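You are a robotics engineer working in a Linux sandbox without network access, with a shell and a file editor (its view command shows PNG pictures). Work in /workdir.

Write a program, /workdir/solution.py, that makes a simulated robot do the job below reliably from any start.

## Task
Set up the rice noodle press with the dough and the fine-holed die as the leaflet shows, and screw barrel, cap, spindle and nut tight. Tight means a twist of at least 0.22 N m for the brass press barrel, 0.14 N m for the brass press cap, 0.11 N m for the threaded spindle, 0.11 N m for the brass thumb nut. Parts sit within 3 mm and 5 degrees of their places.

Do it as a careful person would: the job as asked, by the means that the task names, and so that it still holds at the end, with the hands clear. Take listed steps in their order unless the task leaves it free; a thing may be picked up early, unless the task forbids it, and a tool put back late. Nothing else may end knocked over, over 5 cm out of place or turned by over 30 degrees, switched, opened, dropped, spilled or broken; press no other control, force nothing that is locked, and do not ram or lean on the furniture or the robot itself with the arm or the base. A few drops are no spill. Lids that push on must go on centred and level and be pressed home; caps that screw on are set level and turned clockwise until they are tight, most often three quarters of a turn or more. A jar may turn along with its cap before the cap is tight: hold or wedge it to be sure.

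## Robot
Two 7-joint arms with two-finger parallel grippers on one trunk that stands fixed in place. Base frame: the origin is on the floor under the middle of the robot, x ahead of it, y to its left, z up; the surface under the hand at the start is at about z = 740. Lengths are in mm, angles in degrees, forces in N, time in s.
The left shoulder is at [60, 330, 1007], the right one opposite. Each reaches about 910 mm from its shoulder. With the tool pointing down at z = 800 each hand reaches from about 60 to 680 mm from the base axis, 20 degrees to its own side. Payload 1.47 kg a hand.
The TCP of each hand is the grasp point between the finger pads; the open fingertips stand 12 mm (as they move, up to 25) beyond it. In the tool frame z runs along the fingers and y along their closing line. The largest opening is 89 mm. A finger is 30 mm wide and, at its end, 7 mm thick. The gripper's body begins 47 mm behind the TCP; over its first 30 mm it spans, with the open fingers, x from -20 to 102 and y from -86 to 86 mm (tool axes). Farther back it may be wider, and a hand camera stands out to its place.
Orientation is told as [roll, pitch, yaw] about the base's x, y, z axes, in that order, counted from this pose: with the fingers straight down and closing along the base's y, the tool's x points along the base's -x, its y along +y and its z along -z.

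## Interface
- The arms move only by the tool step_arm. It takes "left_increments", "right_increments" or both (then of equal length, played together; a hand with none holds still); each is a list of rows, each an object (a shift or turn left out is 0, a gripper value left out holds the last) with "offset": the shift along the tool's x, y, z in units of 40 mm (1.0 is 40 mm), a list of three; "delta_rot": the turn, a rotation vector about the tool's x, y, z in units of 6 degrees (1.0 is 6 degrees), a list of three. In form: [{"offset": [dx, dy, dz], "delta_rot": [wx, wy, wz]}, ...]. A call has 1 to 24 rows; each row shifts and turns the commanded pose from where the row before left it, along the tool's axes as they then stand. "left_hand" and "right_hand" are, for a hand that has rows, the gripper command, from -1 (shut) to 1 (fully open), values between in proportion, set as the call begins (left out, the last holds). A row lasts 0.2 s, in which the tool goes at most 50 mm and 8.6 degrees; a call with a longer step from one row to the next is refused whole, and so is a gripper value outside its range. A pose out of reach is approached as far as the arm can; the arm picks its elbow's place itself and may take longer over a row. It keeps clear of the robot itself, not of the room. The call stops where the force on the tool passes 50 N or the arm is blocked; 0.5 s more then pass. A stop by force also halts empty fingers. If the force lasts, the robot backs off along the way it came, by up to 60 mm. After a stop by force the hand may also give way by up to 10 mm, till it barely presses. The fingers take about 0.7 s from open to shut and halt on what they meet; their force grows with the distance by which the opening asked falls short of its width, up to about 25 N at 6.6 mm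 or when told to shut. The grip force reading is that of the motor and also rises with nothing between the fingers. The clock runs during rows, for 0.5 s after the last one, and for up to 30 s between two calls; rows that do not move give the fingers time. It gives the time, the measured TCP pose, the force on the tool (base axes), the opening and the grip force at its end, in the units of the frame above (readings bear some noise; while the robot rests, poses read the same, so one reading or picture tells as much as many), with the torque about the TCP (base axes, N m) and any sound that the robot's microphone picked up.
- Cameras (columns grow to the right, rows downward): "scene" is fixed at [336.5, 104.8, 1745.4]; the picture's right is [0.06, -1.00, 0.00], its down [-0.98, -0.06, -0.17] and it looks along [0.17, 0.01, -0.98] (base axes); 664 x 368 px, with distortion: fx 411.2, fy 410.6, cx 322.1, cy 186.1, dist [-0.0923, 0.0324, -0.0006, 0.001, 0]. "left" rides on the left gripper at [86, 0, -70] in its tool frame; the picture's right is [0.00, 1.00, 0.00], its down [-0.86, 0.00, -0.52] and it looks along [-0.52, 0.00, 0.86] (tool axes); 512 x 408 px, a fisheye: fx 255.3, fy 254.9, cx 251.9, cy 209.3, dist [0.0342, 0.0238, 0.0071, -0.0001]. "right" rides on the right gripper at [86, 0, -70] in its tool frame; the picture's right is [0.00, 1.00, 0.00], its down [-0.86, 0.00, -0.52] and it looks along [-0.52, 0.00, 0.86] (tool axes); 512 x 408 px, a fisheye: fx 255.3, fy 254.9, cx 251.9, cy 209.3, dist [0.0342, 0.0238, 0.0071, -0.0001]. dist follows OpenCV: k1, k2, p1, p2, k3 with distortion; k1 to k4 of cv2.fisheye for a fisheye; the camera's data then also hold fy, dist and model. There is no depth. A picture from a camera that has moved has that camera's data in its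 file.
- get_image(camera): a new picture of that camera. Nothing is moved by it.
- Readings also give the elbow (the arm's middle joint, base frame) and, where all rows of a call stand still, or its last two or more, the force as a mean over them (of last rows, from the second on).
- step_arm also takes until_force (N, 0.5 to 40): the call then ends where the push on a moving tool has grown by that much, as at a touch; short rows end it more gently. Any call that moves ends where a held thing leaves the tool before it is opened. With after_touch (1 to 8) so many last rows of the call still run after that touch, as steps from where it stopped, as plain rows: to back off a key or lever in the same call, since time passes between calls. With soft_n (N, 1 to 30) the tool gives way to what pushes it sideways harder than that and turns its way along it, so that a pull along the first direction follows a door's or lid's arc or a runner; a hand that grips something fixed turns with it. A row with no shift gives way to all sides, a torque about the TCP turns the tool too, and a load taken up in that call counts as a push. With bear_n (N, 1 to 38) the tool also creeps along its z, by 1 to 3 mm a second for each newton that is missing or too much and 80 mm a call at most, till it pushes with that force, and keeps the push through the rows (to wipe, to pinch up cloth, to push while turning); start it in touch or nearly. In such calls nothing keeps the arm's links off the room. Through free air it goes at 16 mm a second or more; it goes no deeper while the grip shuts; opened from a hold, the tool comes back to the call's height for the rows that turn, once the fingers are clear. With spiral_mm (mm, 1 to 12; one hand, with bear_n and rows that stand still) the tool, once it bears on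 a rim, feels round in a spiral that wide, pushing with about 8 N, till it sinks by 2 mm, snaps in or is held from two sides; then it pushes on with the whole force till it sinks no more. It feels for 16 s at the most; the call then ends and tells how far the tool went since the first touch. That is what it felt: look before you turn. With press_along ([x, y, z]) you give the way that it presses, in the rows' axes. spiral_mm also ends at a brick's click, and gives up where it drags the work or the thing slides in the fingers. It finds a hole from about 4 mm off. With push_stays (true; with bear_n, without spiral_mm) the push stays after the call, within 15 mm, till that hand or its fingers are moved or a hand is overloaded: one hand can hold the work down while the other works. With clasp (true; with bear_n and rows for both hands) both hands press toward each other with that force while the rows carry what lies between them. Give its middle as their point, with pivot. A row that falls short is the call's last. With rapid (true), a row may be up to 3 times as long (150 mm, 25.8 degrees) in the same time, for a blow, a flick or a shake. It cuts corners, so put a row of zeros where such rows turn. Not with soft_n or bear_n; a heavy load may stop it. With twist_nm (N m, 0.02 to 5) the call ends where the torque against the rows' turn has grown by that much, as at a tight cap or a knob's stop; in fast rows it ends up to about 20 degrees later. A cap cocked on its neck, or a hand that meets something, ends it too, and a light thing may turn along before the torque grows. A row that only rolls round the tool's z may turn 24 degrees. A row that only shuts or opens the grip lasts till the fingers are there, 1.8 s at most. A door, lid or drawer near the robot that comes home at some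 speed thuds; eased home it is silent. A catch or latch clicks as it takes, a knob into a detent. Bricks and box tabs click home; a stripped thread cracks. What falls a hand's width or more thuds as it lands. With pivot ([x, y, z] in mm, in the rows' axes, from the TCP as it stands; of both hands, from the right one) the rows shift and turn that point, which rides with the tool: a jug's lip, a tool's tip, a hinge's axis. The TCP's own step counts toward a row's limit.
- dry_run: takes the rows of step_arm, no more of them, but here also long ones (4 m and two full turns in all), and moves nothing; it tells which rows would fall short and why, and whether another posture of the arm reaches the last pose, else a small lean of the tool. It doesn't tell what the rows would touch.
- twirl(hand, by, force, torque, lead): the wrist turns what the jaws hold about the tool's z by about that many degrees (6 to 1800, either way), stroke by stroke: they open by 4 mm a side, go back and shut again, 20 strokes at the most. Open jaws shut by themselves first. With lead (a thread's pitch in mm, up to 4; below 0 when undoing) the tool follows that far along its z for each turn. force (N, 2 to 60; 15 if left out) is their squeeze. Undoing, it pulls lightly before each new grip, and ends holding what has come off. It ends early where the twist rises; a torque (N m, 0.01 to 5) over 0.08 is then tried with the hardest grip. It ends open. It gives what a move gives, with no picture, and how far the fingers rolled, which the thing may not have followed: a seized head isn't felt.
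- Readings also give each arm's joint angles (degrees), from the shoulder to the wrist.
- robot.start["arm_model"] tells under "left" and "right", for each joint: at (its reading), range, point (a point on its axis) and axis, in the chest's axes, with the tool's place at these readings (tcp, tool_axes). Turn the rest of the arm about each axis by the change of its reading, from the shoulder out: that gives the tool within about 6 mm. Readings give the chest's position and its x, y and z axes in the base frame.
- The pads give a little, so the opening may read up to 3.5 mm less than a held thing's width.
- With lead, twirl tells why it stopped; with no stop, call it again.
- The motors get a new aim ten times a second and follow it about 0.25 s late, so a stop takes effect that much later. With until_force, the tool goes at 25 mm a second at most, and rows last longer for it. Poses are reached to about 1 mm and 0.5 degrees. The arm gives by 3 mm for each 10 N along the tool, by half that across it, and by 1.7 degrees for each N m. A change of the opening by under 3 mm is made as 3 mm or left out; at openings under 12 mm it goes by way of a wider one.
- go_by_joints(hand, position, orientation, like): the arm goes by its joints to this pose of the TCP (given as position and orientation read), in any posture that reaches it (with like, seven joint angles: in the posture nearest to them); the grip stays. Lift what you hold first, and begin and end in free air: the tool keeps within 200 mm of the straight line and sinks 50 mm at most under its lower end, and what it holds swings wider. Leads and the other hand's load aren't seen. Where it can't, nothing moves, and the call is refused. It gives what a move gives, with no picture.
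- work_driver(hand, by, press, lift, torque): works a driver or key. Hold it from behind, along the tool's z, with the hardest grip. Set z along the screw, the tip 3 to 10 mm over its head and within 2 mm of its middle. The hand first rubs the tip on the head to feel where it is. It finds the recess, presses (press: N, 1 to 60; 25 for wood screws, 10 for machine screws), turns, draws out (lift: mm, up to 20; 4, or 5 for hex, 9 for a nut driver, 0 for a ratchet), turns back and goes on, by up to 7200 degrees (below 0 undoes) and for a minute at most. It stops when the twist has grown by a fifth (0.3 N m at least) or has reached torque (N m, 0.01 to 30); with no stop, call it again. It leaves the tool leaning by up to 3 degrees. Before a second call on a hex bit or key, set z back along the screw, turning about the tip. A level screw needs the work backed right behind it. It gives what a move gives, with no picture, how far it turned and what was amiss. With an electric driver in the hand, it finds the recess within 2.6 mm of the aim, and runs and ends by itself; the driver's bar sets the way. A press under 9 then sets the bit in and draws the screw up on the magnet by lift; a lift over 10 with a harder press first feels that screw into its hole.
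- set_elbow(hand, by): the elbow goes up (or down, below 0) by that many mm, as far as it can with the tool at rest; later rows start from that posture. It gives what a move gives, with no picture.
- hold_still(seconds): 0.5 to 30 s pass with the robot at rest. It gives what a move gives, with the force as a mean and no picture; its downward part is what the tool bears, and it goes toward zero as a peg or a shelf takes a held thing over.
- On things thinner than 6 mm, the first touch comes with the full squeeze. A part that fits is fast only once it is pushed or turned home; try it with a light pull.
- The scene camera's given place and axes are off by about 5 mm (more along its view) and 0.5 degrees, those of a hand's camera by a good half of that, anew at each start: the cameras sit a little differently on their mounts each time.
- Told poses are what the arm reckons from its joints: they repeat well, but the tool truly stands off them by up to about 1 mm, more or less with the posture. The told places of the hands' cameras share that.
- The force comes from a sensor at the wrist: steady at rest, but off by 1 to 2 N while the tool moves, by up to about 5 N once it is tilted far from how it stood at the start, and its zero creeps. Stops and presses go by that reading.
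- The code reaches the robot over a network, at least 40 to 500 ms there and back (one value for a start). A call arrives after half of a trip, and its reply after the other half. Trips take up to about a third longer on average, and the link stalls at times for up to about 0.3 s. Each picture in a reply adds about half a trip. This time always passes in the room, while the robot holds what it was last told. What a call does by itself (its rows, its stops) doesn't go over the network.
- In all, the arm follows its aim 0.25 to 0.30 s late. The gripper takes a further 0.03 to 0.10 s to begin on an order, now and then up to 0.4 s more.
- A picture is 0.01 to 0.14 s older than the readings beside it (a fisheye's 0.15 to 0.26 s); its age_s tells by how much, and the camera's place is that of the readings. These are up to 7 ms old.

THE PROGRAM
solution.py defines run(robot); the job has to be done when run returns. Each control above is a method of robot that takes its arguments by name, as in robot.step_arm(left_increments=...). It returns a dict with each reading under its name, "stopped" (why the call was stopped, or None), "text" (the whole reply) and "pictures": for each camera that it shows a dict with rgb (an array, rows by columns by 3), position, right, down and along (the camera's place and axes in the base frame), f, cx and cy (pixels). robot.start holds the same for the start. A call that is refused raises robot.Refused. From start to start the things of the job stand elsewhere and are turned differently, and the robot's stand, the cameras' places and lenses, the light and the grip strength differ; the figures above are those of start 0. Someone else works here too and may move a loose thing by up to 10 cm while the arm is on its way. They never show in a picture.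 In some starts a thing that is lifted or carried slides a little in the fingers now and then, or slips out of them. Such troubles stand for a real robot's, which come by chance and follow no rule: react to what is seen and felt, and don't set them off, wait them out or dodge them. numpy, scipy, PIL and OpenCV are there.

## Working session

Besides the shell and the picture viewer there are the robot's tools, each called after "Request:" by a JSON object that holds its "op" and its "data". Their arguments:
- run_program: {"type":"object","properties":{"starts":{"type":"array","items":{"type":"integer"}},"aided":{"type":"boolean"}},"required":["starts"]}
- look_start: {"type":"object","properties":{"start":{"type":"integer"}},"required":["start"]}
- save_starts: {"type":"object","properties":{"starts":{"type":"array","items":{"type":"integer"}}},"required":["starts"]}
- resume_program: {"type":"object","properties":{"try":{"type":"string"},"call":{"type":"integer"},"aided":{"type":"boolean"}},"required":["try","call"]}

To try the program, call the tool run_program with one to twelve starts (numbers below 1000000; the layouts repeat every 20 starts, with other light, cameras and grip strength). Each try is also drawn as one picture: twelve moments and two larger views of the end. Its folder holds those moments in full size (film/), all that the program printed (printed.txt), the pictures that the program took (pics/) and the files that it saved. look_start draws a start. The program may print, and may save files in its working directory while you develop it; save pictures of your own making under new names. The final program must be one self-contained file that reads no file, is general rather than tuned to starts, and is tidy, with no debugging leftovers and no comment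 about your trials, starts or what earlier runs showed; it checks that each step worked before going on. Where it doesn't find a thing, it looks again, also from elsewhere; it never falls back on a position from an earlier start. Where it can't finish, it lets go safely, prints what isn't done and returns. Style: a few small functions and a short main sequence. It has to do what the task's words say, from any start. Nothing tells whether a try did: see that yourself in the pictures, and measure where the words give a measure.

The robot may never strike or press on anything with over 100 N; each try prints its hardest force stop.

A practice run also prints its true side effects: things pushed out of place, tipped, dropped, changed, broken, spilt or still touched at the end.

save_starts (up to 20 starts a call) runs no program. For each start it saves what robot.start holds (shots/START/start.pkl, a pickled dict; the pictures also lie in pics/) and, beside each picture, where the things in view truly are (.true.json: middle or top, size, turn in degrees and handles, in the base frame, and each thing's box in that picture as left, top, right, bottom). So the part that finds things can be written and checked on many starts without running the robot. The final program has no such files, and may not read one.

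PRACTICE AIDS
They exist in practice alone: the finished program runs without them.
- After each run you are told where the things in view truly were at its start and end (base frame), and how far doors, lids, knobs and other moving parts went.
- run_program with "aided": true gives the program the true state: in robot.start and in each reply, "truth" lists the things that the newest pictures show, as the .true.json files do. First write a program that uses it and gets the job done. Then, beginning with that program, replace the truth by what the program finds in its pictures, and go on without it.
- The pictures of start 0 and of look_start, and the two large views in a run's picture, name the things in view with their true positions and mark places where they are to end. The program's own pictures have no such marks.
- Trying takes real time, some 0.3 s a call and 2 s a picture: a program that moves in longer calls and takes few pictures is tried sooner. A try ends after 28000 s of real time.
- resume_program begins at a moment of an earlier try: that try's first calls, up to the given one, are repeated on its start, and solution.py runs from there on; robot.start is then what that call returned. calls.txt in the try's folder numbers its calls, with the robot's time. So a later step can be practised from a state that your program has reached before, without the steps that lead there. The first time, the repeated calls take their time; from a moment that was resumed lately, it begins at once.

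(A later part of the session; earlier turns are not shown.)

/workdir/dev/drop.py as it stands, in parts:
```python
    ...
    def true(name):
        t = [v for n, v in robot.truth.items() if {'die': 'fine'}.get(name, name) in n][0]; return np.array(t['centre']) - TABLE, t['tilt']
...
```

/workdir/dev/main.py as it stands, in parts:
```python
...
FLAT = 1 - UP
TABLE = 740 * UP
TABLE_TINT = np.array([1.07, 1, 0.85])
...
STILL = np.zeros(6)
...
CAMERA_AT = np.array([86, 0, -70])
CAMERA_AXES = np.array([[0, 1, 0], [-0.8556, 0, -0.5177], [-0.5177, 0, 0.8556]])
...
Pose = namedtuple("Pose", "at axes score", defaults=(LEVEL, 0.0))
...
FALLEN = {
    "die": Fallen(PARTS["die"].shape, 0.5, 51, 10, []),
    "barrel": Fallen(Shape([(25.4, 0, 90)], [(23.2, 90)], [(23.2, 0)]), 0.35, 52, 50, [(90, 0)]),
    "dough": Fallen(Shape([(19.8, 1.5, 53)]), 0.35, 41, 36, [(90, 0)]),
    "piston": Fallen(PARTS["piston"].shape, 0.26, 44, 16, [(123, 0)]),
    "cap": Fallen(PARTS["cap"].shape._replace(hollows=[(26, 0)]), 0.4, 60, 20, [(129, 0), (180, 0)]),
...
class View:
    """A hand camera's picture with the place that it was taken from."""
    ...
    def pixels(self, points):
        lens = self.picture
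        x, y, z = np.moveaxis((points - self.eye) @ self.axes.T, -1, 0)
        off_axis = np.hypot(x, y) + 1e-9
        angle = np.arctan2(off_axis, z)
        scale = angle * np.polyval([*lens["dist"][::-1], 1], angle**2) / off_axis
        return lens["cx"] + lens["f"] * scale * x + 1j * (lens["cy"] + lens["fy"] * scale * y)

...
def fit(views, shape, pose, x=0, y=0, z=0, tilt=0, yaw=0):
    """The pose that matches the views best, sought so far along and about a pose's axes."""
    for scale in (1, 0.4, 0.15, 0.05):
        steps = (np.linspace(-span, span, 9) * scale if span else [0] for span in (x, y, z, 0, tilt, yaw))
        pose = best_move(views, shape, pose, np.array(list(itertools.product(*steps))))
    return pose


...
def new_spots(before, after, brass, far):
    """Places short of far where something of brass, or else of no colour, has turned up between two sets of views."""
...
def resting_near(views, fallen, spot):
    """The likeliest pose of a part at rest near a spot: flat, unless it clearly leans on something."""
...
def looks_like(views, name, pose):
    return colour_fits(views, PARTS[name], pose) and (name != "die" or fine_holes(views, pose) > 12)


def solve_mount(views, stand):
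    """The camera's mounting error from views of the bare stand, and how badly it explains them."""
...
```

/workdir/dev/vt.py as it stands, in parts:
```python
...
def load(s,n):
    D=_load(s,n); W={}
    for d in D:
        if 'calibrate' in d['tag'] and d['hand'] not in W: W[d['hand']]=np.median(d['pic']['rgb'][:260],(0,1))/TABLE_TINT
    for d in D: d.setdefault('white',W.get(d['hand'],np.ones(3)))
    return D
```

View /workdir/tmp/a.png

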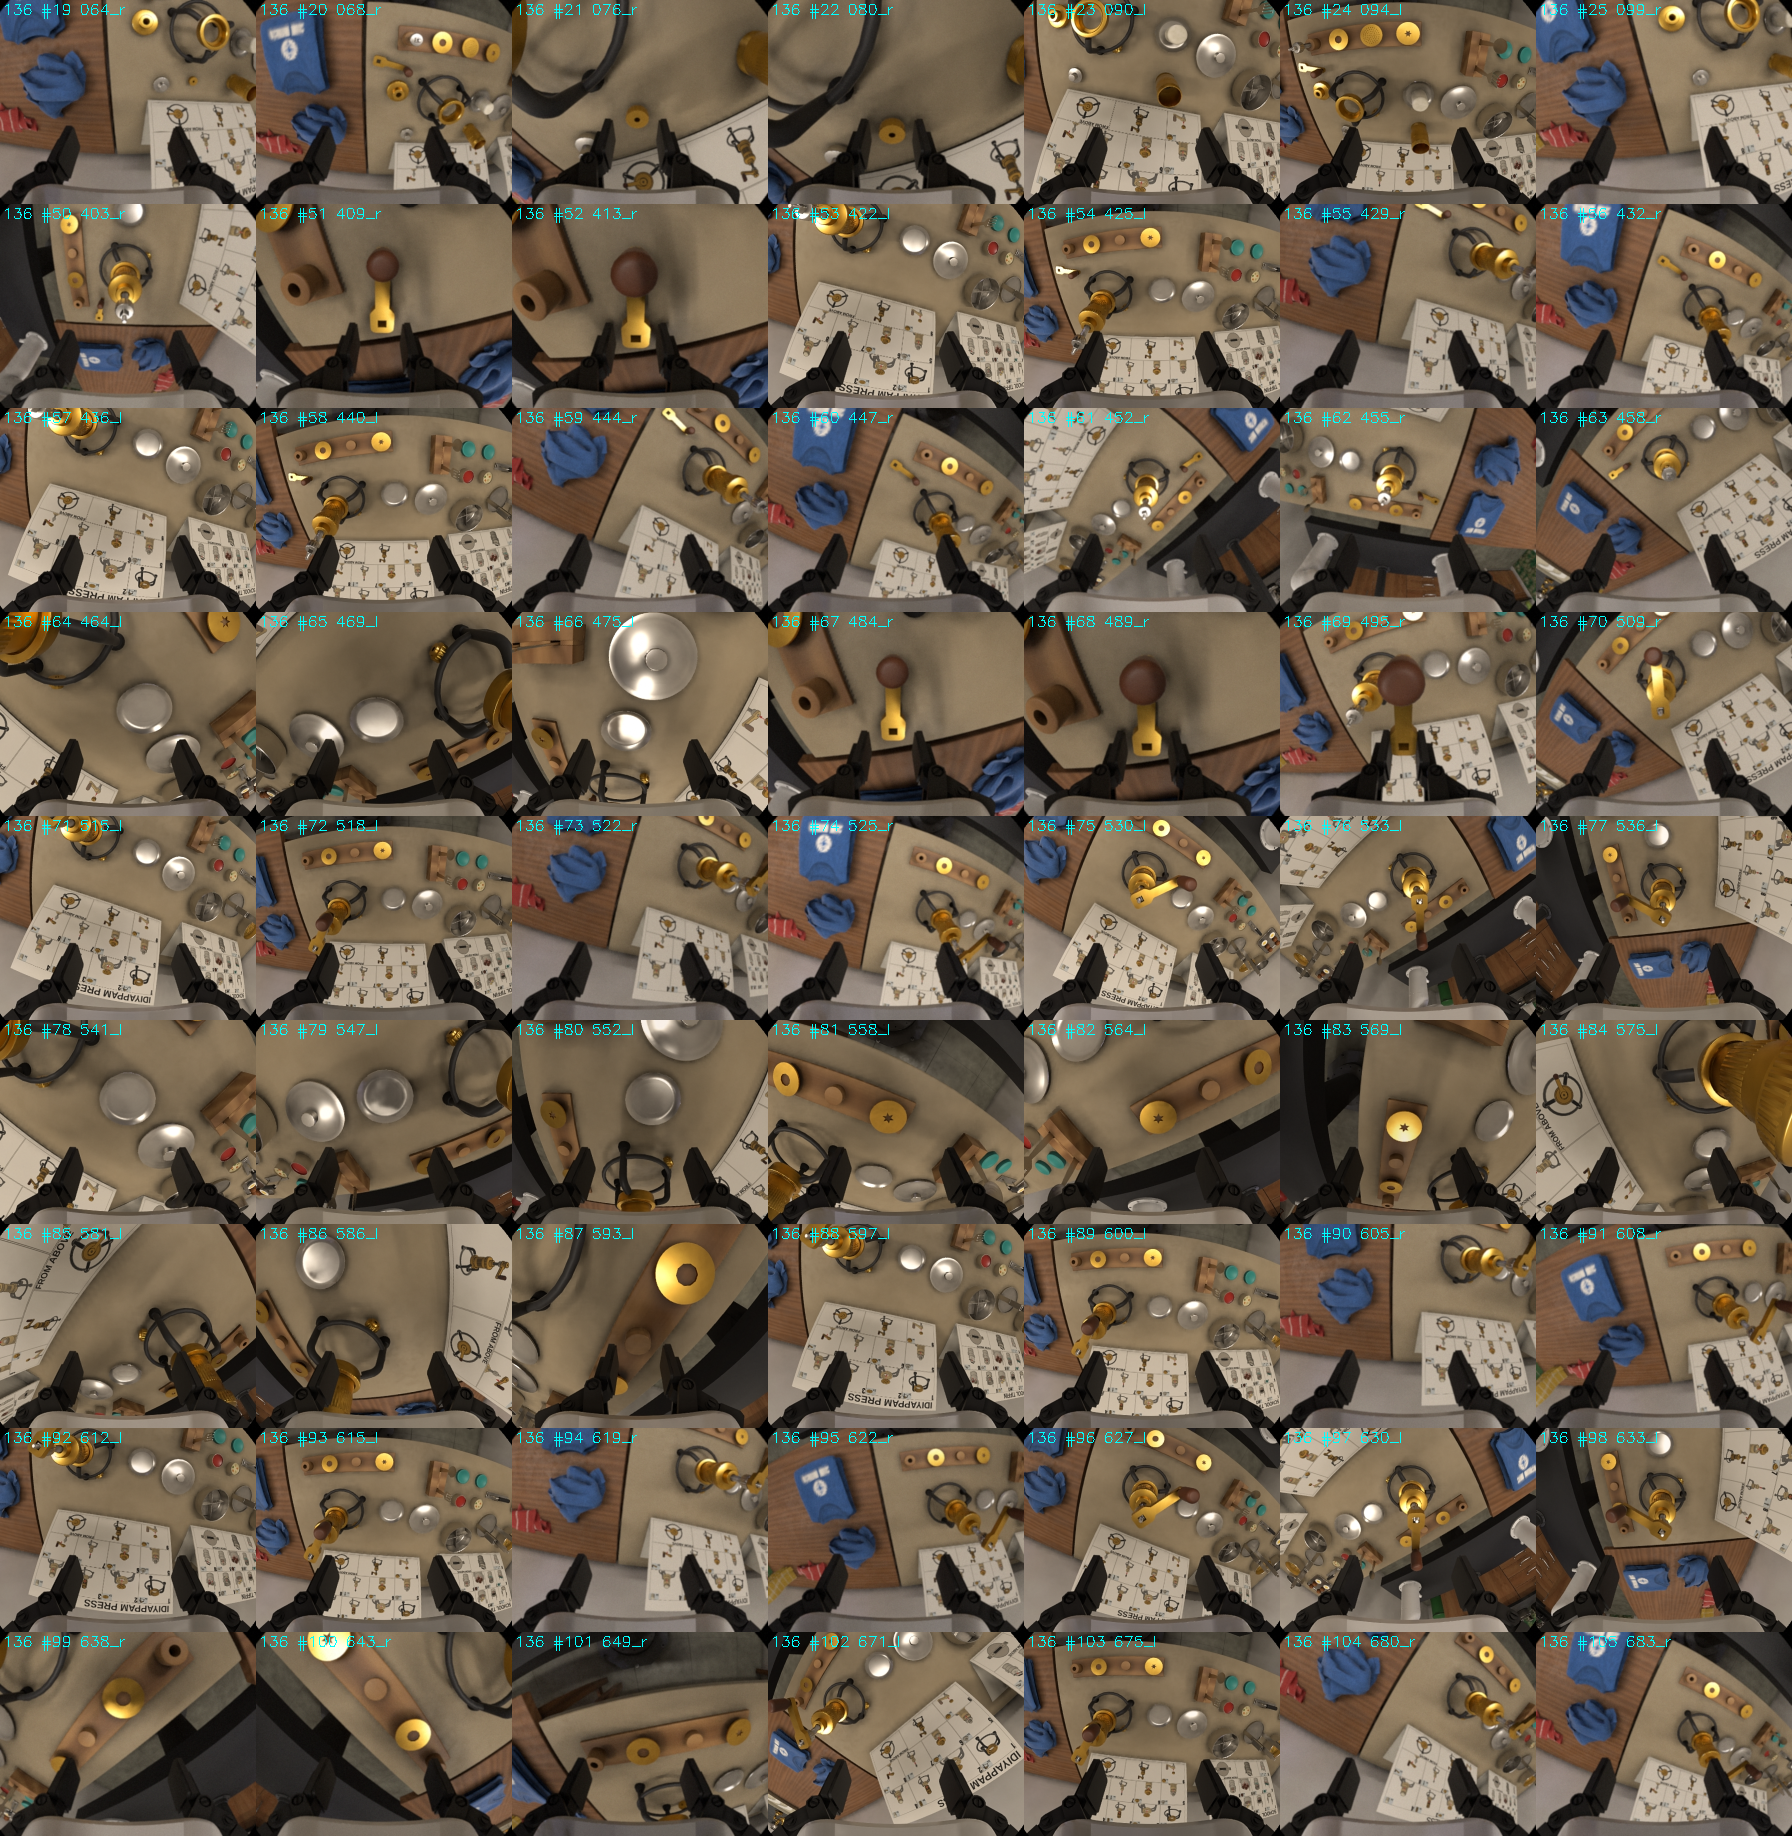

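```bash
cd /workdir; python - <<'EOF'
L=[l.split() for l in open('runs/036_start129/calls.txt')]
p=0;out=''
for l in L:
    n,t,w=int(l[0]),float(l[1]),l[3]
    if n>=410:
        out+=(f'\n[{n}] elbow ' if w=='set_elbow' else f'<PIC {n}> ' if w=='get_image' else f'{t-p:.1f} ' if w=='step_arm' else f'({w} {t-p:.1f}) ')+' '.join(l[4:])
    p=t
import re
for line in out.split('\n'):
    if len(line)>20: print(line[:260])
EOF
cat dev/wrap.py; cat dev/drop3.py; cat runs/036_start129/pics/641_right.json
```

```text
11.6 0.8 0.8 3.3 0.7 1.2 2.5 2.0 0.7 1.0 4.2 1.0 3.5 0.8 1.0 1.2 1.0 1.2 3.1 1.7 2.8 5.4 3.0 0.8 <PIC 434> 1.8 0.8 <PIC 437> 3.0 5.4 1.1 0.8 <PIC 442> 1.8 0.8 <PIC 445> 3.0 3.3 1.6 <PIC 449> 1.7 0.8 <PIC 452> 3.0 2.6 0.8 <PIC 456> 1.8 0.7 <PIC 459> 29.4 2.1 9.
[476] elbow 2.0 3.6 3.2 11.2 0.8 0.8 3.0 1.1 1.2 1.2 1.8 2.3 0.8 <PIC 490> 1.8 0.8 <PIC 493> 3.0 4.0 0.8 <PIC 497> 2.3 0.8 <PIC 500> 2.9 2.6 0.8 <PIC 504> 1.8 0.8 <PIC 507> 3.0 2.6 1.5 <PIC 511> 2.4 1.5 <PIC 514> 25.2 2.4 9.5 0.8 <PIC 519> 2.2 2.5 9.5 0.8 <PIC
[531] elbow 1.8 2.8 11.4 0.8 0.8 3.1 0.7 1.2 1.6 2.4 3.8 3.4 1.6 <PIC 545> 1.7 0.8 <PIC 548> 3.1 3.3 1.6 <PIC 552> 1.8 0.8 <PIC 555> 2.5 3.3 1.6 <PIC 559> 2.3 1.6 <PIC 562> 3.1 3.3 1.6 <PIC 566> 1.7 0.7 <PIC 569> 24.7 1.8 9.2 0.8 <PIC 574> 1.8 3.2 9.5 0.8 <PIC
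[586] elbow 1.8 2.9 3.2 11.6 0.8 1.0 0.9 0.8 3.3 0.8 1.0 2.3 5.4 2.4 0.8 4.0 1.0 3.7 0.8 1.0 1.0 1.2 2.5 1.2 3.0 5.5 2.6 13.7 1.0 2.4 2.2 0.8 <PIC 619> 1.8 0.8 <PIC 622> 2.5 5.4 1.2 0.8 <PIC 627> 1.8 0.8 <PIC 630> 3.1 2.7 0.8 <PIC 634> 1.9 0.8 <PIC 637> 2.5 2.
[661] elbow 1.7 2.8 3.2 11.6 0.7 0.8 3.2 0.8 1.0 2.4 5.4 2.4 0.8 2.8 0.9 3.8 0.8 1.0 1.0 1.3 2.5 1.2 3.0 5.4 2.4 13.7 1.2 2.4 2.2 0.8 <PIC 692> 1.6 0.7 <PIC 695> 2.2 5.4 1.6 0.8 <PIC 700> 1.8 0.8 <PIC 703> 2.3 2.8 0.8 <PIC 707> 1.6 0.8 <PIC 710> 2.4 2.7 0.8 <P
[734] elbow 1.8 5.2 11.2 0.8 0.8 3.3 0.8 1.1 1.2 1.0 2.6 3.7 


# ---- development logging
import pickle, sys, time, traceback
np.set_printoptions(precision=1, suppress=True, linewidth=250)
_run = run
def _stack():
    f, names, part = sys._getframe(2), [], ''
    while f and f.f_code.co_name != 'run':
        n = f.f_code.co_name
        if n not in ('persist', '<genexpr>', 'step', 'call', '_look', 'cross', 'install'): names.append(n)
        if n in ('install', 'make_handy'): part = f.f_locals['name']
        f = f.f_back
    return part + ':' + '>'.join(names[::-1])
class _Spy:
    def __init__(s, robot):
        s.r, s.start, s.Refused = robot, robot.start, robot.Refused
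        s.log = open('log.txt', 'w'); s.truth = {}; s.D = []; s.n = 0; s.note(robot.start); s.t = 0
    def note(s, rep):
        t = rep.get('truth')
        if t:
            for x in (t.get('things', t) if isinstance(t, dict) else t): s.truth[x['name']] = x
    def __getattr__(s, name):
        def call(**kw):
            rep = getattr(s.r, name)(**kw); s.n += 1; s.note(rep)
            if name != 'get_image':
                h = kw.get('hand') or ('left' if 'left_increments' in kw else 'right'); s.t = rep['time']
                extra = [l for l in rep['text'].split('\n') if not l.startswith(('left_', 'right_', 'chest', 'time', 'left joints', 'right joints', 'taken'))]
                print(s.n, s.t, _stack(), h[0], rep[h + '_position'], rep[h + '_orientation'], 'F', rep[h + '_contact_force'], 'T', rep[h + '_ft_torque'], 'w', rep[h + '_grip_width'], rep[h + '_gripper_force'],
                      'E', rep[h + '_elbow'], 'j', [round(j) for j in rep[h + '_joint angles']][::2], *['!! ' + e[:170] for e in extra], file=s.log, flush=True)
            return rep
        return call
def run(robot):
    spy = _Spy(robot); look = Arm.look; benches = []
    init = Bench.__init__
    def _init(self, r): benches.append(self); init(self, r)
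    Bench.__init__ = _init
    def _look(self):
        v = look(self); tag = _stack(); k = {'die': 'fine'}.get(tag.split(':')[0], tag.split(':')[0]); b = benches[0]
        spy.D.append(dict(tag=tag, n=spy.n, hand=self.hand, pic={**v.picture, 'rgb': cv2.imencode('.png', v.picture['rgb'])[1]}, tcp=self.at + TABLE, R=self.axes, w=self.width, mount=self.mount, white=self.white, truth=dict(spy.truth),
                          press=b.press, fitted=list(b.fitted), loose={k: tuple(p) for k, p in b.places.items()}))
        out = []
        for n, t in spy.truth.items():
            if k and k in n: out += ['TRUE', t['centre'], 'bottom', t['foot_top_z'][0] - 740, 'tilt', t['tilt'], 'yaw', t['yaw'], 'rel', (np.array(t['centre']) - TABLE - self.at) @ self.axes]
            if 'press stand' in n:
                a = np.radians(t['yaw'] + 90); out += ['ring', np.array(t['centre'][:2]) - 4.5 * np.array([np.cos(a), np.sin(a)]), t['yaw'], 'known', b.press]
        print(spy.n, 'LOOK', len(spy.D) - 1, tag, *out, file=spy.log, flush=True)
        return v
    Arm.look = _look
    note = Hold.note
    def _note(self, pose, tool):
        old = getattr(self, 'offset', None), getattr(self, 'axes', None); note(self, pose, tool)
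        if old[0] is not None: print('SLID', spy.n, spy.t, _stack(), self.offset - old[0], turn_between(old[1], self.axes))
    Hold.note = _note
    def _trouble(self, text):
        Exception.__init__(self, text); print('TROUBLE', spy.n, spy.t, _stack(), text[:60]); print('TROUBLE', _stack(), text, file=spy.log, flush=True)
    Trouble.__init__ = _trouble
    try:
        _run(spy)
    finally:
        pickle.dump(spy.D, open('data.pkl', 'wb')); pickle.dump(benches[0].clutter, open('clutter.pkl', 'wb')); print('calls', spy.n, 'time', spy.t, 'cpu', round(time.process_time()))


_line_up, _run0, _plan, _survey = line_up, run, {}, survey
def line_up(bench, hold):
    rng, arm = _plan['rng'], hold.arm
    if hold.name not in _plan['parts']:
        return _line_up(bench, hold)
    _plan['parts'].remove(hold.name)
    top = shifted(arm, rng.uniform(60, 140) * UP); arm.move(top)
    if rng.random() < 0.35:
        top = shifted(at_least(top, skyline(bench.fitted) + hold.offset[2] + 25), rng.uniform(0, 0.6) * (bench.press - top.at) * FLAT); arm.move(top)
    arm.move(Pose(top.at, turn(-arm.axes[:, 1] * rng.uniform(0, 8 if hold.name in ('dough', 'die', 'spindle') else 20 if hold.name == 'barrel' else 40)) @ top.axes))
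    arm.move(shifted(arm, 30 * UP), opening=hold.part.width + 3); arm.step([STILL] * 5)
    raise Trouble('DROPPED')


def survey(bench):
    _survey(bench)
    if _plan['rng'].random() < 0.3:
        print('FLIP'); bench.places['barrel'] = either_end_up('barrel', bench.places['barrel'])[-1]; _plan['parts'] = [p for p in _plan['parts'] if p != 'barrel'][:2]


def run(robot):
    rng = _plan['rng'] = np.random.default_rng(int(robot.start['pictures']['left']['rgb'].sum()))
    _plan['parts'] = list(rng.choice(list(PARTS), 3, replace=False, p=np.array([2, 3, 1, 1, 2, 2, 3, 3]) / 17))
    _run0(robot)
{"position": [338.2, 1.7, 936.1], "right": [0.288, 0.9576, -0.0014], "down": [0.8211, -0.2462, 0.5149], "along": [0.4927, -0.1495, -0.8573], "f": 255.3, "cx": 251.9, "cy": 209.3, "fy": 254.9, "dist": [0.0342, 0.0238, 0.0071, -0.0001], "model": "fisheye", "age_s": 0.246}
```

```bash
cd /workdir; cat > tmp/replay.py <<'EOF'
import sys,pickle,cv2,glob,json,os,numpy as np
sys.path.insert(0,'dev'); from main import *
np.set_printoptions(precision=2,suppress=True,linewidth=200)
class Run:
    def __init__(s,name,press):
        s.F=sorted(glob.glob(f'runs/{name}/pics/*.png')); s.mount={'left':STILL,'right':STILL}; s.white={'left':np.ones(3),'right':np.ones(3)}
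        s.name=name; s.press=np.array([*press,0.])
    def calib(s,first):
        c=f'tmp/cal_{s.name}.pkl'
        if os.path.exists(c): s.mount,s.white=pickle.load(open(c,'rb')); return s
        for h,i in zip(('left','right'),first):
            s.white[h]=np.median(s.view(i).picture['rgb'][:260],(0,1))/TABLE_TINT
            s.mount[h],m=solve_mount([s.view(i+k) for k in range(6)],s.press); print(h,s.mount[h],m)
        pickle.dump((s.mount,s.white),open(c,'wb')); return s
    def view(s,i,w=89):
        f=s.F[i]; h=f[:-4].split('_')[-1]; p=json.load(open(f[:-4]+'.json')); p['rgb']=cv2.imread(f)[...,::-1].copy()
        A=np.array([p['right'],p['down'],p['along']]); R=Rotation.from_matrix(A.T@CAMERA_AXES).as_matrix()
        return View(p,Pose(p['position']-TABLE-R@CAMERA_AT,R),w,s.mount[h],s.white[h])
def crop(v,c,n=90,size=240):
    s=v.pixels(np.array(c,float)[None])[0]; im=(v.picture['rgb']*(0.5+0.5*v.seen[...,None])).astype(np.uint8)
    return cv2.resize(cv2.getRectSubPix(im,(n,n),(s.real,s.imag))[...,::-1],(size,size),interpolation=cv2.INTER_CUBIC)
EOF
cat > tmp/r1.py <<'EOF'
from replay import *
r=Run('036_start136',(496,21)).calib((5,13))
first=[r.view(i) for i in (11,12,19,20)]; c=np.array([558,62,13.])
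for ids in ((71,72,73,74),(92,93,94,95),(102,103,104,105),(23,24,25,26)):
    V=[r.view(i) for i in ids]
    for spot in new_spots(first,V,True,720)+[c*FLAT]:
        g=resting_near(V,FALLEN['nut'],spot); print(ids[0],spot,g.at,round(g.score,2),round(g.score-fit(first,FALLEN['nut'].shape,g,1.5,1.5,1.5).score,2))
V=[r.view(i) for i in (84,85,86)]
p=resting_near(V,FALLEN['nut'],c*FLAT); print(p,looks_like(V,'nut',p))
cv2.imwrite('tmp/a.png',np.hstack([crop(r.view(i),c) for i in (71,72,73,74,84,85,86)]))
EOF
time python tmp/r1.py
```

```text
left [-1.55  0.66 -1.1  -0.4  -0.06 -0.05] 0.15115939651083488
right [ 2.63  0.44 -1.22  0.05  0.04  0.09] 0.253365459381721
71 [360. -19.   0.] [343.67 -12.58  28.67] 0.36 0.07
71 [507.  29.   0.] [510.86   1.76   1.43] 0.13 0.08
71 [328.5 141.5   0. ] [341.25 165.33  19.98] 0.2 0.07
71 [597. 350.   0.] [624.03 378.09  14.83] 0.09 0.02
71 [558.   63.5   0. ] [549.99  46.39  33.12] 0.15 0.02
71 [ 690. -181.    0.] [ 692.4  -177.77   47.13] 0.12 0.05
71 [574.5 144.5   0. ] [556.68 157.82  33.22] 0.06 0.04
71 [496.5 143.    0. ] [482.28 161.49  28.08] 0.14 0.11
71 [558.  62.   0.] [579.92  42.59   7.96] 0.14 0.08
92 [507.   24.5   0. ] [513.31  -3.53   4.15] 0.11 0.03
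92 [358.5 -19.    0. ] [343.71 -12.65  28.3 ] 0.32 0.03
92 [328.5 140.    0. ] [345.22 166.12   5.32] 0.16 0.0
92 [580.5 299.    0. ] [545.12 268.87   8.68] 0.16 0.06
92 [556.5  63.5   0. ] [551.26  49.28  24.33] 0.12 0.02
92 [ 702.  -182.5    0. ] [ 705.61 -177.22   32.65] 0.12 0.03
92 [582. 131.   0.] [554.65 137.01  30.46] 0.07 0.07
92 [603.  111.5   0. ] [614.47  88.8   18.76] 0.06 0.05
92 [558.  62.   0.] [585.62  40.28   0.  ] 0.14 0.03
102 [360.  -20.5   0. ] [344.19 -14.13  26.5 ] 0.29 0.01
102 [327.  141.5   0. ] [339.54 151.22  26.53] 0.15 0.04
102 [504.  62.   0.] [500.14  72.51  24.11] 0.12 0.06
102 [504.   -8.5   0. ] [506.79 -27.24   5.45] 0.12 0.11
102 [592.5 362.    0. ] [610.79 383.14  25.14] 0.1 -0.01
102 [546. 368.   0.] [538.86 344.07  20.73] 0.1 0.04
102 [555.   63.5   0. ] [547.76  48.07  33.92] 0.16 0.03
102 [492.  153.5   0. ] [513.62 165.24   2.11] 0.12 0.12
102 [558.  62.   0.] [548.01  48.6   32.74] 0.17 0.04
23 [640.5 231.5   0. ] [613.54 203.3   26.68] 0.13 0.0
23 [328.5 147.5   0. ] [336.85 149.    37.91] 0.16 -0.03
23 [682.5 204.5   0. ] [666.17 195.27  24.29] 0.1 0.01
23 [558.  62.   0.] [543.23  44.55  27.71] 0.16 0.05
23 [703.5 321.5   0. ] [722.36 342.27  33.74] 0.21 0.07
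23 [ 487.5 -103.     0. ] [ 488.04 -113.1    23.93] 0.25 -0.0
23 [517.5  98.    0. ] [514.18  65.6   30.31] 0.14 0.06
23 [511.5 -41.5   0. ] [525.54 -21.14   6.29] 0.15 0.02
23 [558.  62.   0.] [543.23  44.55  27.71] 0.16 0.05
Pose(at=array([556.61,  60.48,   3.02]), axes=array([[ 0.87,  0.49,  0.  ],
       [-0.49,  0.87,  0.  ],
       [ 0.  ,  0.  ,  1.  ]]), score=np.float64(0.18371105234599175)) True
real	1m59.880s
user	1m57.835s
sys	0m1.137s
```

View /workdir/tmp/a.png

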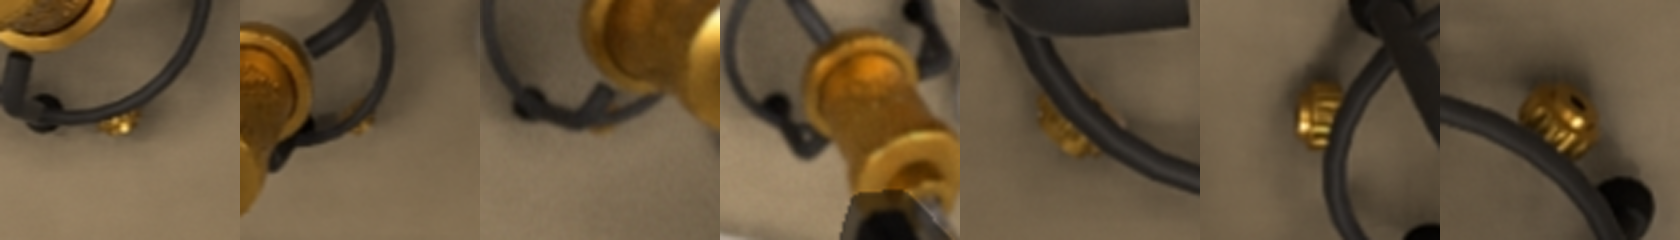

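```bash
cd /workdir; for f in runs/0{27,28,32,33,35}_start*/log.txt; do grep -H "nut:.*\(LOOK\|hand_over.*close_on\|pick_toppled>close_on\)\|LOOK.*nut:.*\(pick_toppled\|take_cross\)\|TROUBLE nut:.*\(hand_over\|move_to_free\)" $f | sed -E 's/runs\/(...)_start([0-9]+)\/log.txt:/\1_\2 /; s/ring .* TRUE/TRUE/; s/nut:pick>//; s/ T \[[^]]*\]//; s/ E \[.*\] j \[[^]]*\]//; s/bottom [0-9.-]+ //' | cut -c1-170; done | tail -64
```

```text
027_50 766 LOOK 123 pick_toppled TRUE [565.0, -94.0, 753.0] tilt 90 yaw -152.0 rel [-13.9  -3.1  25.6]
027_50 767 1476.5 pick_toppled>close_on>grip r [573.0, -115.8, 770.9] [-0.1, -24.1, 117.6] F [1.4, -0.1, 0.5] w 24.0 28.1 j [-6, 24, 12, 68] !! hardest press of base, tru
027_50 TROUBLE hand_over>present>travel stopped in row 1 (right hand): the held thing left the tool; the commanded pose is now the measured one
027_50 824 LOOK 135 pick_toppled TRUE [401.0, -288.0, 753.0] tilt 90 yaw -34.0 rel [-13.6  -0.4  14.9]
027_50 825 1633.5 pick_toppled>close_on>grip r [407.2, -279.9, 770.3] [-0.3, 12.4, -125.3] F [1.2, 0.0, 0.8] w 25.0 28.3 j [-22, 30, 35, -79] !! hardest press of base, tr
027_50 835 LOOK 136 hand_over>take_crosswise TRUE [381.0, 17.0, 1092.0] tilt 39 yaw -178.0 rel [-0.3 -0.4 31.7]
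027_50 837 LOOK 137 hand_over>take_crosswise TRUE [381.0, 17.0, 1092.0] tilt 39 yaw -178.0 rel [-11.1  -0.5  15.3]
027_50 838 1654.9 hand_over>take_crosswise>close_on>grip l [381.5, 37.9, 1116.4] [-38.7, 0.3, -0.4] F [0.0, 1.2, -0.1] w 0.0 22.6 j [-52, 129, -54, -97] !! hardest press 
027_50 839 1656.1 hand_over>take_crosswise>close_on>grip l [381.4, 38.0, 1116.8] [-38.7, 0.3, -0.4] F [-0.2, 1.1, -0.7] w 43.2 0.1 j [-52, 129, -54, -97] !! hardest press
027_50 TROUBLE hand_over>take_crosswise>close_on the fingers did not close on the nut
028_65 651 LOOK 107 pick_toppled TRUE [382.0, -15.0, 747.0] tilt 180 yaw 24.0 rel [-5.6  0.4 29.3]
028_65 652 1339.5 pick_toppled>close_on>grip l [391.8, -16.2, 780.4] [-0.2, 23.7, 8.1] F [0.2, 0.1, 0.7] w 0.0 22.7 j [19, 22, 8, -137] !! stopped in row 1 (left hand): t
028_65 653 1340.9 pick_toppled>close_on>grip l [391.5, -16.0, 780.2] [-0.3, 23.7, 8.0] F [-0.1, -0.3, -0.2] w 43.3 0.1 j [19, 22, 8, -137]
028_65 TROUBLE pick_toppled>close_on the fingers did not close on the nut
028_65 705 LOOK 119 pick_toppled TRUE [381.0, -15.0, 747.0] tilt 180 yaw 16.0 rel [-6.   0.1 28.9]
028_65 706 1495.3 pick_toppled>close_on>grip l [390.4, -15.3, 780.3] [-0.1, 23.4, 9.8] F [2.2, -0.9, 6.9] w 0.0 22.0 j [15, 27, 5, -134]
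028_65 707 1497.1 pick_toppled>close_on>grip l [390.3, -15.1, 780.6] [-0.1, 23.4, 9.8] F [-0.1, -0.3, -0.4] w 42.9 0.1 j [15, 27, 5, -134]
028_65 TROUBLE pick_toppled>close_on the fingers did not close on the nut
028_65 759 LOOK 131 pick_toppled TRUE [380.0, -17.0, 747.0] tilt 180 yaw 13.0 rel [-6.2  0.1 29.4]
028_65 760 1650.1 pick_toppled>close_on>grip l [388.9, -16.4, 780.2] [-0.3, 23.8, 13.3] F [2.2, -0.2, 6.9] w 0.0 21.9 j [9, 32, 3, -130]
028_65 761 1651.9 pick_toppled>close_on>grip l [389.0, -16.6, 779.9] [-0.4, 23.8, 13.2] F [0.2, -0.5, -0.1] w 43.3 0.0 j [10, 32, 3, -130]
028_65 TROUBLE pick_toppled>close_on the fingers did not close on the nut
028_65 813 LOOK 143 pick_toppled TRUE [379.0, -18.0, 747.0] tilt 180 yaw 22.0 rel [-6.5  1.4 28.8]
028_65 814 1799.9 pick_toppled>close_on>grip l [388.1, -18.4, 780.0] [-0.6, 23.8, 11.9] F [2.0, 0.6, 7.9] w 0.0 22.0 j [2, 40, -4, -126]
028_65 815 1801.7 pick_toppled>close_on>grip l [388.1, -18.2, 780.2] [-0.6, 23.8, 11.9] F [0.0, -0.4, -0.1] w 42.9 0.0 j [2, 40, -4, -126]
028_65 TROUBLE pick_toppled>close_on the fingers did not close on the nut
028_65 869 LOOK 155 pick_toppled TRUE [378.0, -22.0, 747.0] tilt 180 yaw 17.0 rel [-6.6 -0.1 29.2]
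028_65 870 1951.8 pick_toppled>close_on>grip l [386.1, -21.4, 780.0] [-0.1, 23.5, 14.0] F [2.1, 0.2, 6.6] w 0.0 21.7 j [-7, 51, -14, -116]
028_65 871 1953.6 pick_toppled>close_on>grip l [386.0, -21.2, 780.1] [-0.1, 23.6, 14.0] F [0.4, -0.1, -0.3] w 42.9 0.0 j [-7, 51, -14, -116]
028_65 TROUBLE pick_toppled>close_on the fingers did not close on the nut
028_65 922 LOOK 167 pick_toppled TRUE [376.0, -24.0, 747.0] tilt 180 yaw 16.0 rel [-2.8 -0.3 28. ]
028_65 923 2104.5 pick_toppled>close_on>grip r [377.1, -26.8, 777.5] [0.4, 12.2, -95.6] F [1.0, -0.8, 5.7] w 16.6 28.3 j [-92, 137, 47, -80]
028_65 934 LOOK 168 hand_over>take_crosswise TRUE [380.0, 30.0, 1143.0] tilt 84 yaw 177.0 rel [-0.2 -1.  27.6]
028_65 936 LOOK 169 hand_over>take_crosswise TRUE [380.0, 30.0, 1143.0] tilt 84 yaw 177.0 rel [-2.   0.4 29.7]
028_65 937 2132.6 hand_over>take_crosswise>close_on>grip l [380.4, 57.3, 1146.9] [83.6, -0.2, 180.0] F [-0.2, 0.6, 0.0] w 24.8 28.0 j [-53, 44, 104, -23]
032_121 488 LOOK 78 pick_toppled TRUE [683.0, 96.0, 747.0] tilt 0 yaw 32.0 rel [307.6 -53.2 190. ]
032_121 489 858.8 pick_toppled>close_on>grip l [327.0, 28.8, 795.2] [-0.3, 23.7, -177.8] F [0.5, -0.5, 0.4] w 0.0 17.6 !! hardest press of base, trunk or arm so far: 50 N
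032_121 490 860.1 pick_toppled>close_on>grip l [327.0, 28.9, 795.1] [-0.3, 23.7, -177.8] F [0.5, -0.5, 0.5] w 42.8 0.0 !! hardest press of base, trunk or arm so far: 50 N
032_121 TROUBLE pick_toppled>close_on the fingers did not close on the nut
033_21 838 LOOK 115 pick_toppled TRUE [378.0, 95.0, 747.0] tilt 180 yaw -59.0 rel [-3.   0.1 27.4]
033_21 839 1830.3 pick_toppled>close_on>grip l [382.6, 94.5, 777.4] [0.1, 11.8, 2.3] F [1.5, 0.5, 6.4] w 16.8 27.3
033_21 852 LOOK 116 hand_over>take_crosswise TRUE [380.0, -31.0, 1141.0] tilt 88 yaw -180.0 rel [ 0.2  1.6 26.7]
033_21 854 LOOK 117 hand_over>take_crosswise TRUE [380.0, -31.0, 1141.0] tilt 88 yaw -180.0 rel [ 0.2  0.1 31.1]
033_21 855 1862.9 hand_over>take_crosswise>close_on>grip r [379.8, -57.6, 1144.7] [-84.3, 0.2, -180.0] F [-2.3, 0.2, -0.8] w 24.7 28.0
035_21 37 LOOK 6 pick_toppled TRUE [775.0, 334.0, 747.0] tilt 180 yaw 179.0 rel [-0.4  1.  25.3]
035_21 38 1429.7 pick_toppled>close_on>grip l [774.1, 333.8, 772.3] [0.0, 0.1, -59.7] F [1.2, -0.1, 1.1] w 24.7 28.0
035_21 48 LOOK 7 hand_over>take_crosswise TRUE [380.0, -25.0, 1151.0] tilt 90 yaw 179.0 rel [-0.4 -0.1 27.4]
035_21 50 LOOK 8 hand_over>take_crosswise TRUE [380.0, -25.0, 1151.0] tilt 90 yaw 179.0 rel [-0.4  0.5 24.6]
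035_21 51 1454.2 hand_over>take_crosswise>close_on>grip r [380.4, -52.5, 1150.7] [-90.0, 0.3, -179.9] F [-3.1, 0.6, 0.8] w 24.7 27.7
```

```bash
cd /workdir; echo slips; grep -H "^TROUBLE.*\(held thing left\|slipped out\)" runs/0[12]*/log.txt runs/03*/log.txt | sed -E 's/runs\/(...)_start([0-9]+)\/log.txt:TROUBLE /\1_\2 /; s/:.*//' | awk '{a[$2]=a[$2]" "$1} END{for(k in a) print k":"a[k]}'; echo slides; grep -H "^SLID" runs/0[23]*/printed.txt | sed -E 's/runs\/(...)_start([0-9]+)\/printed.txt:SLID [0-9]+ [0-9.]+/\1_\2/; s/:[a-z_>]+//' | cut -c1-70 | tr '\n' ';' | cut -c1-2500; echo; grep -h "has_caught" runs/0[23]*/log.txt | sed -E 's/.* ([a-z]+):.* F (\[[^]]*\]).*/\1 \2/' | tr '\n' ';' | cut -c1-600; python - <<'EOF'
import json,glob
t=json.load(open(glob.glob('shots/0/pics/*scene.true.json')[0]))
for x in (t.get('things',t) if isinstance(t,dict) else t):
    if any(k in x['name'] for k in ('board','saucer','stand','nut')): print({k:v for k,v in x.items() if k not in('box',)})
EOF
```

```text
slips
: 015_4
spindle: 024_41 024_43
barrel: 012_4 013_6 027_54 027_54 027_54 028_42 028_43 028_43 028_62 032_27
cap: 024_42 024_42 028_42
nut: 020_10 020_10 024_45 024_45 027_50 027_54 028_65 032_115 033_21 033_21 033_21 033_21 033_21 034_21 034_21 034_21 035_21
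dough: 013_12 016_21 016_23 016_28 020_35 020_35 020_35 020_37 028_66 028_66 033_116
die: 013_10 013_4 020_10 020_10 024_43 028_42 028_43 028_66
piston: 016_20 016_20
crank: 013_17 033_22 033_22 033_41
slides
020_10 die [0. 0. 3.] [-0. -0.  0.];020_34 barrel [-0.   0.   5.9] [0. 0. 0.];020_37 dough [ 0.   0.  14.4] [ 0.  0. -0.];020_39 barrel [-0.1  0.   2.8] [ 0. -0.  0.];024_41 cap [0.  0.  4.8] [ 0. -0.  0.];024_42 barrel [0.  0.  8.4] [ 0.  0. -0.];024_42 cap [0.  0.  4.1] [0. 0. 0.];024_43 dough [-0.   0.   3.8] [-0. -0. -0.];024_43 spindle [-0.   0.   3.6] [ 0. -0.  0.];024_46 dough [ 0.  -0.   3.9] [-0. -0.  0.];027_50 dough [-0.   0.   2.8] [0. 0. 0.];027_54 barrel [-0.   0.   5.4] [-0.  0. -0.];027_54 dough [-0.   0.   2.8] [-0. -0. -0.];027_54 cap [-0.  -0.   5.4] [ 0.  0. -0.];027_59 dough [0.  0.  3.2] [-0. -0. -0.];028_42 cap [-0.   0.  10.4] [-0.  0.  0.];028_43 barrel [0.  0.  3.5] [-0. -0. -0.];028_43 nut [ 0.  -0.   3.1] [0. 0. 0.];028_50 dough [ 0.  -0.   3.9] [-0.  0.  0.];028_62 barrel [-0.  -0.   3.3] [ 0. -0.  0.];028_62 barrel [0.  0.  5.9] [-0. -0. -0.];028_62 spindle [0.  0.  2.5] [ 0. -0. -0.];028_65 barrel [-0.  -0.   2.5] [ 0. -0.  0.];032_109 crank [ 1.   0.  -0.5] [-0.   2.5  0. ];032_23 barrel [-0.   0.   2.7] [ 0. -0. -0.];032_33 piston [-0.   0.   4.4] [0. 0. 0.];033_21 barrel [-0.  0.  5.] [ 0. -0. -0.];033_22 nut [0.  0.  3.3] [ 0. -0. -0.];033_39 piston [0.  0.  4.1] [-0. -0.  0.];

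barrel [-0.1, 0.5, -2.9];crank [0.1, -2.3, -2.1];crank [-0.1, 0.1, -1.4];barrel [-0.2, 1.0, -3.2];barrel [-0.3, 0.7, -3.1];barrel [0.0, -0.1, -3.5];nut [0.8, 0.9, 1.0];barrel [0.6, 0.1, -3.4];barrel [0.2, 0.5, -3.1];barrel [-0.1, -0.1, -2.8];barrel [0.2, 0.0, -2.8];barrel [0.2, 0.3, -3.4];barrel [0.3, 0.0, -3.5];barrel [0.1, 0.6, -3.5];nut [1.1, -0.3, 0.5];nut [1.3, -0.2, 0.0];
{'name': 'three-legged press stand', 'centre': [625.0, 89.0, 787.0], 'size': [150.0, 159.0, 94.0], 'yaw': -87.0, 'tilt': 0, 'foot_top_z': [740.0, 834.0]}
{'name': 'brass thumb nut', 'centre': [449.0, -106.0, 747.0], 'size': [25.0, 25.0, 15.0], 'yaw': 103.0, 'tilt': 0, 'foot_top_z': [740.0, 755.0]}
{'name': 'wooden die board', 'centre': [377.0, 169.0, 758.0], 'size': [300.0, 60.0, 36.0], 'yaw': -95.0, 'tilt': 0, 'foot_top_z': [740.0, 776.0]}
{'name': 'small steel saucer', 'centre': [480.0, 137.0, 745.0], 'size': [86.0, 82.0, 10.0], 'yaw': 93.0, 'tilt': 0, 'foot_top_z': [740.0, 750.0]}
```

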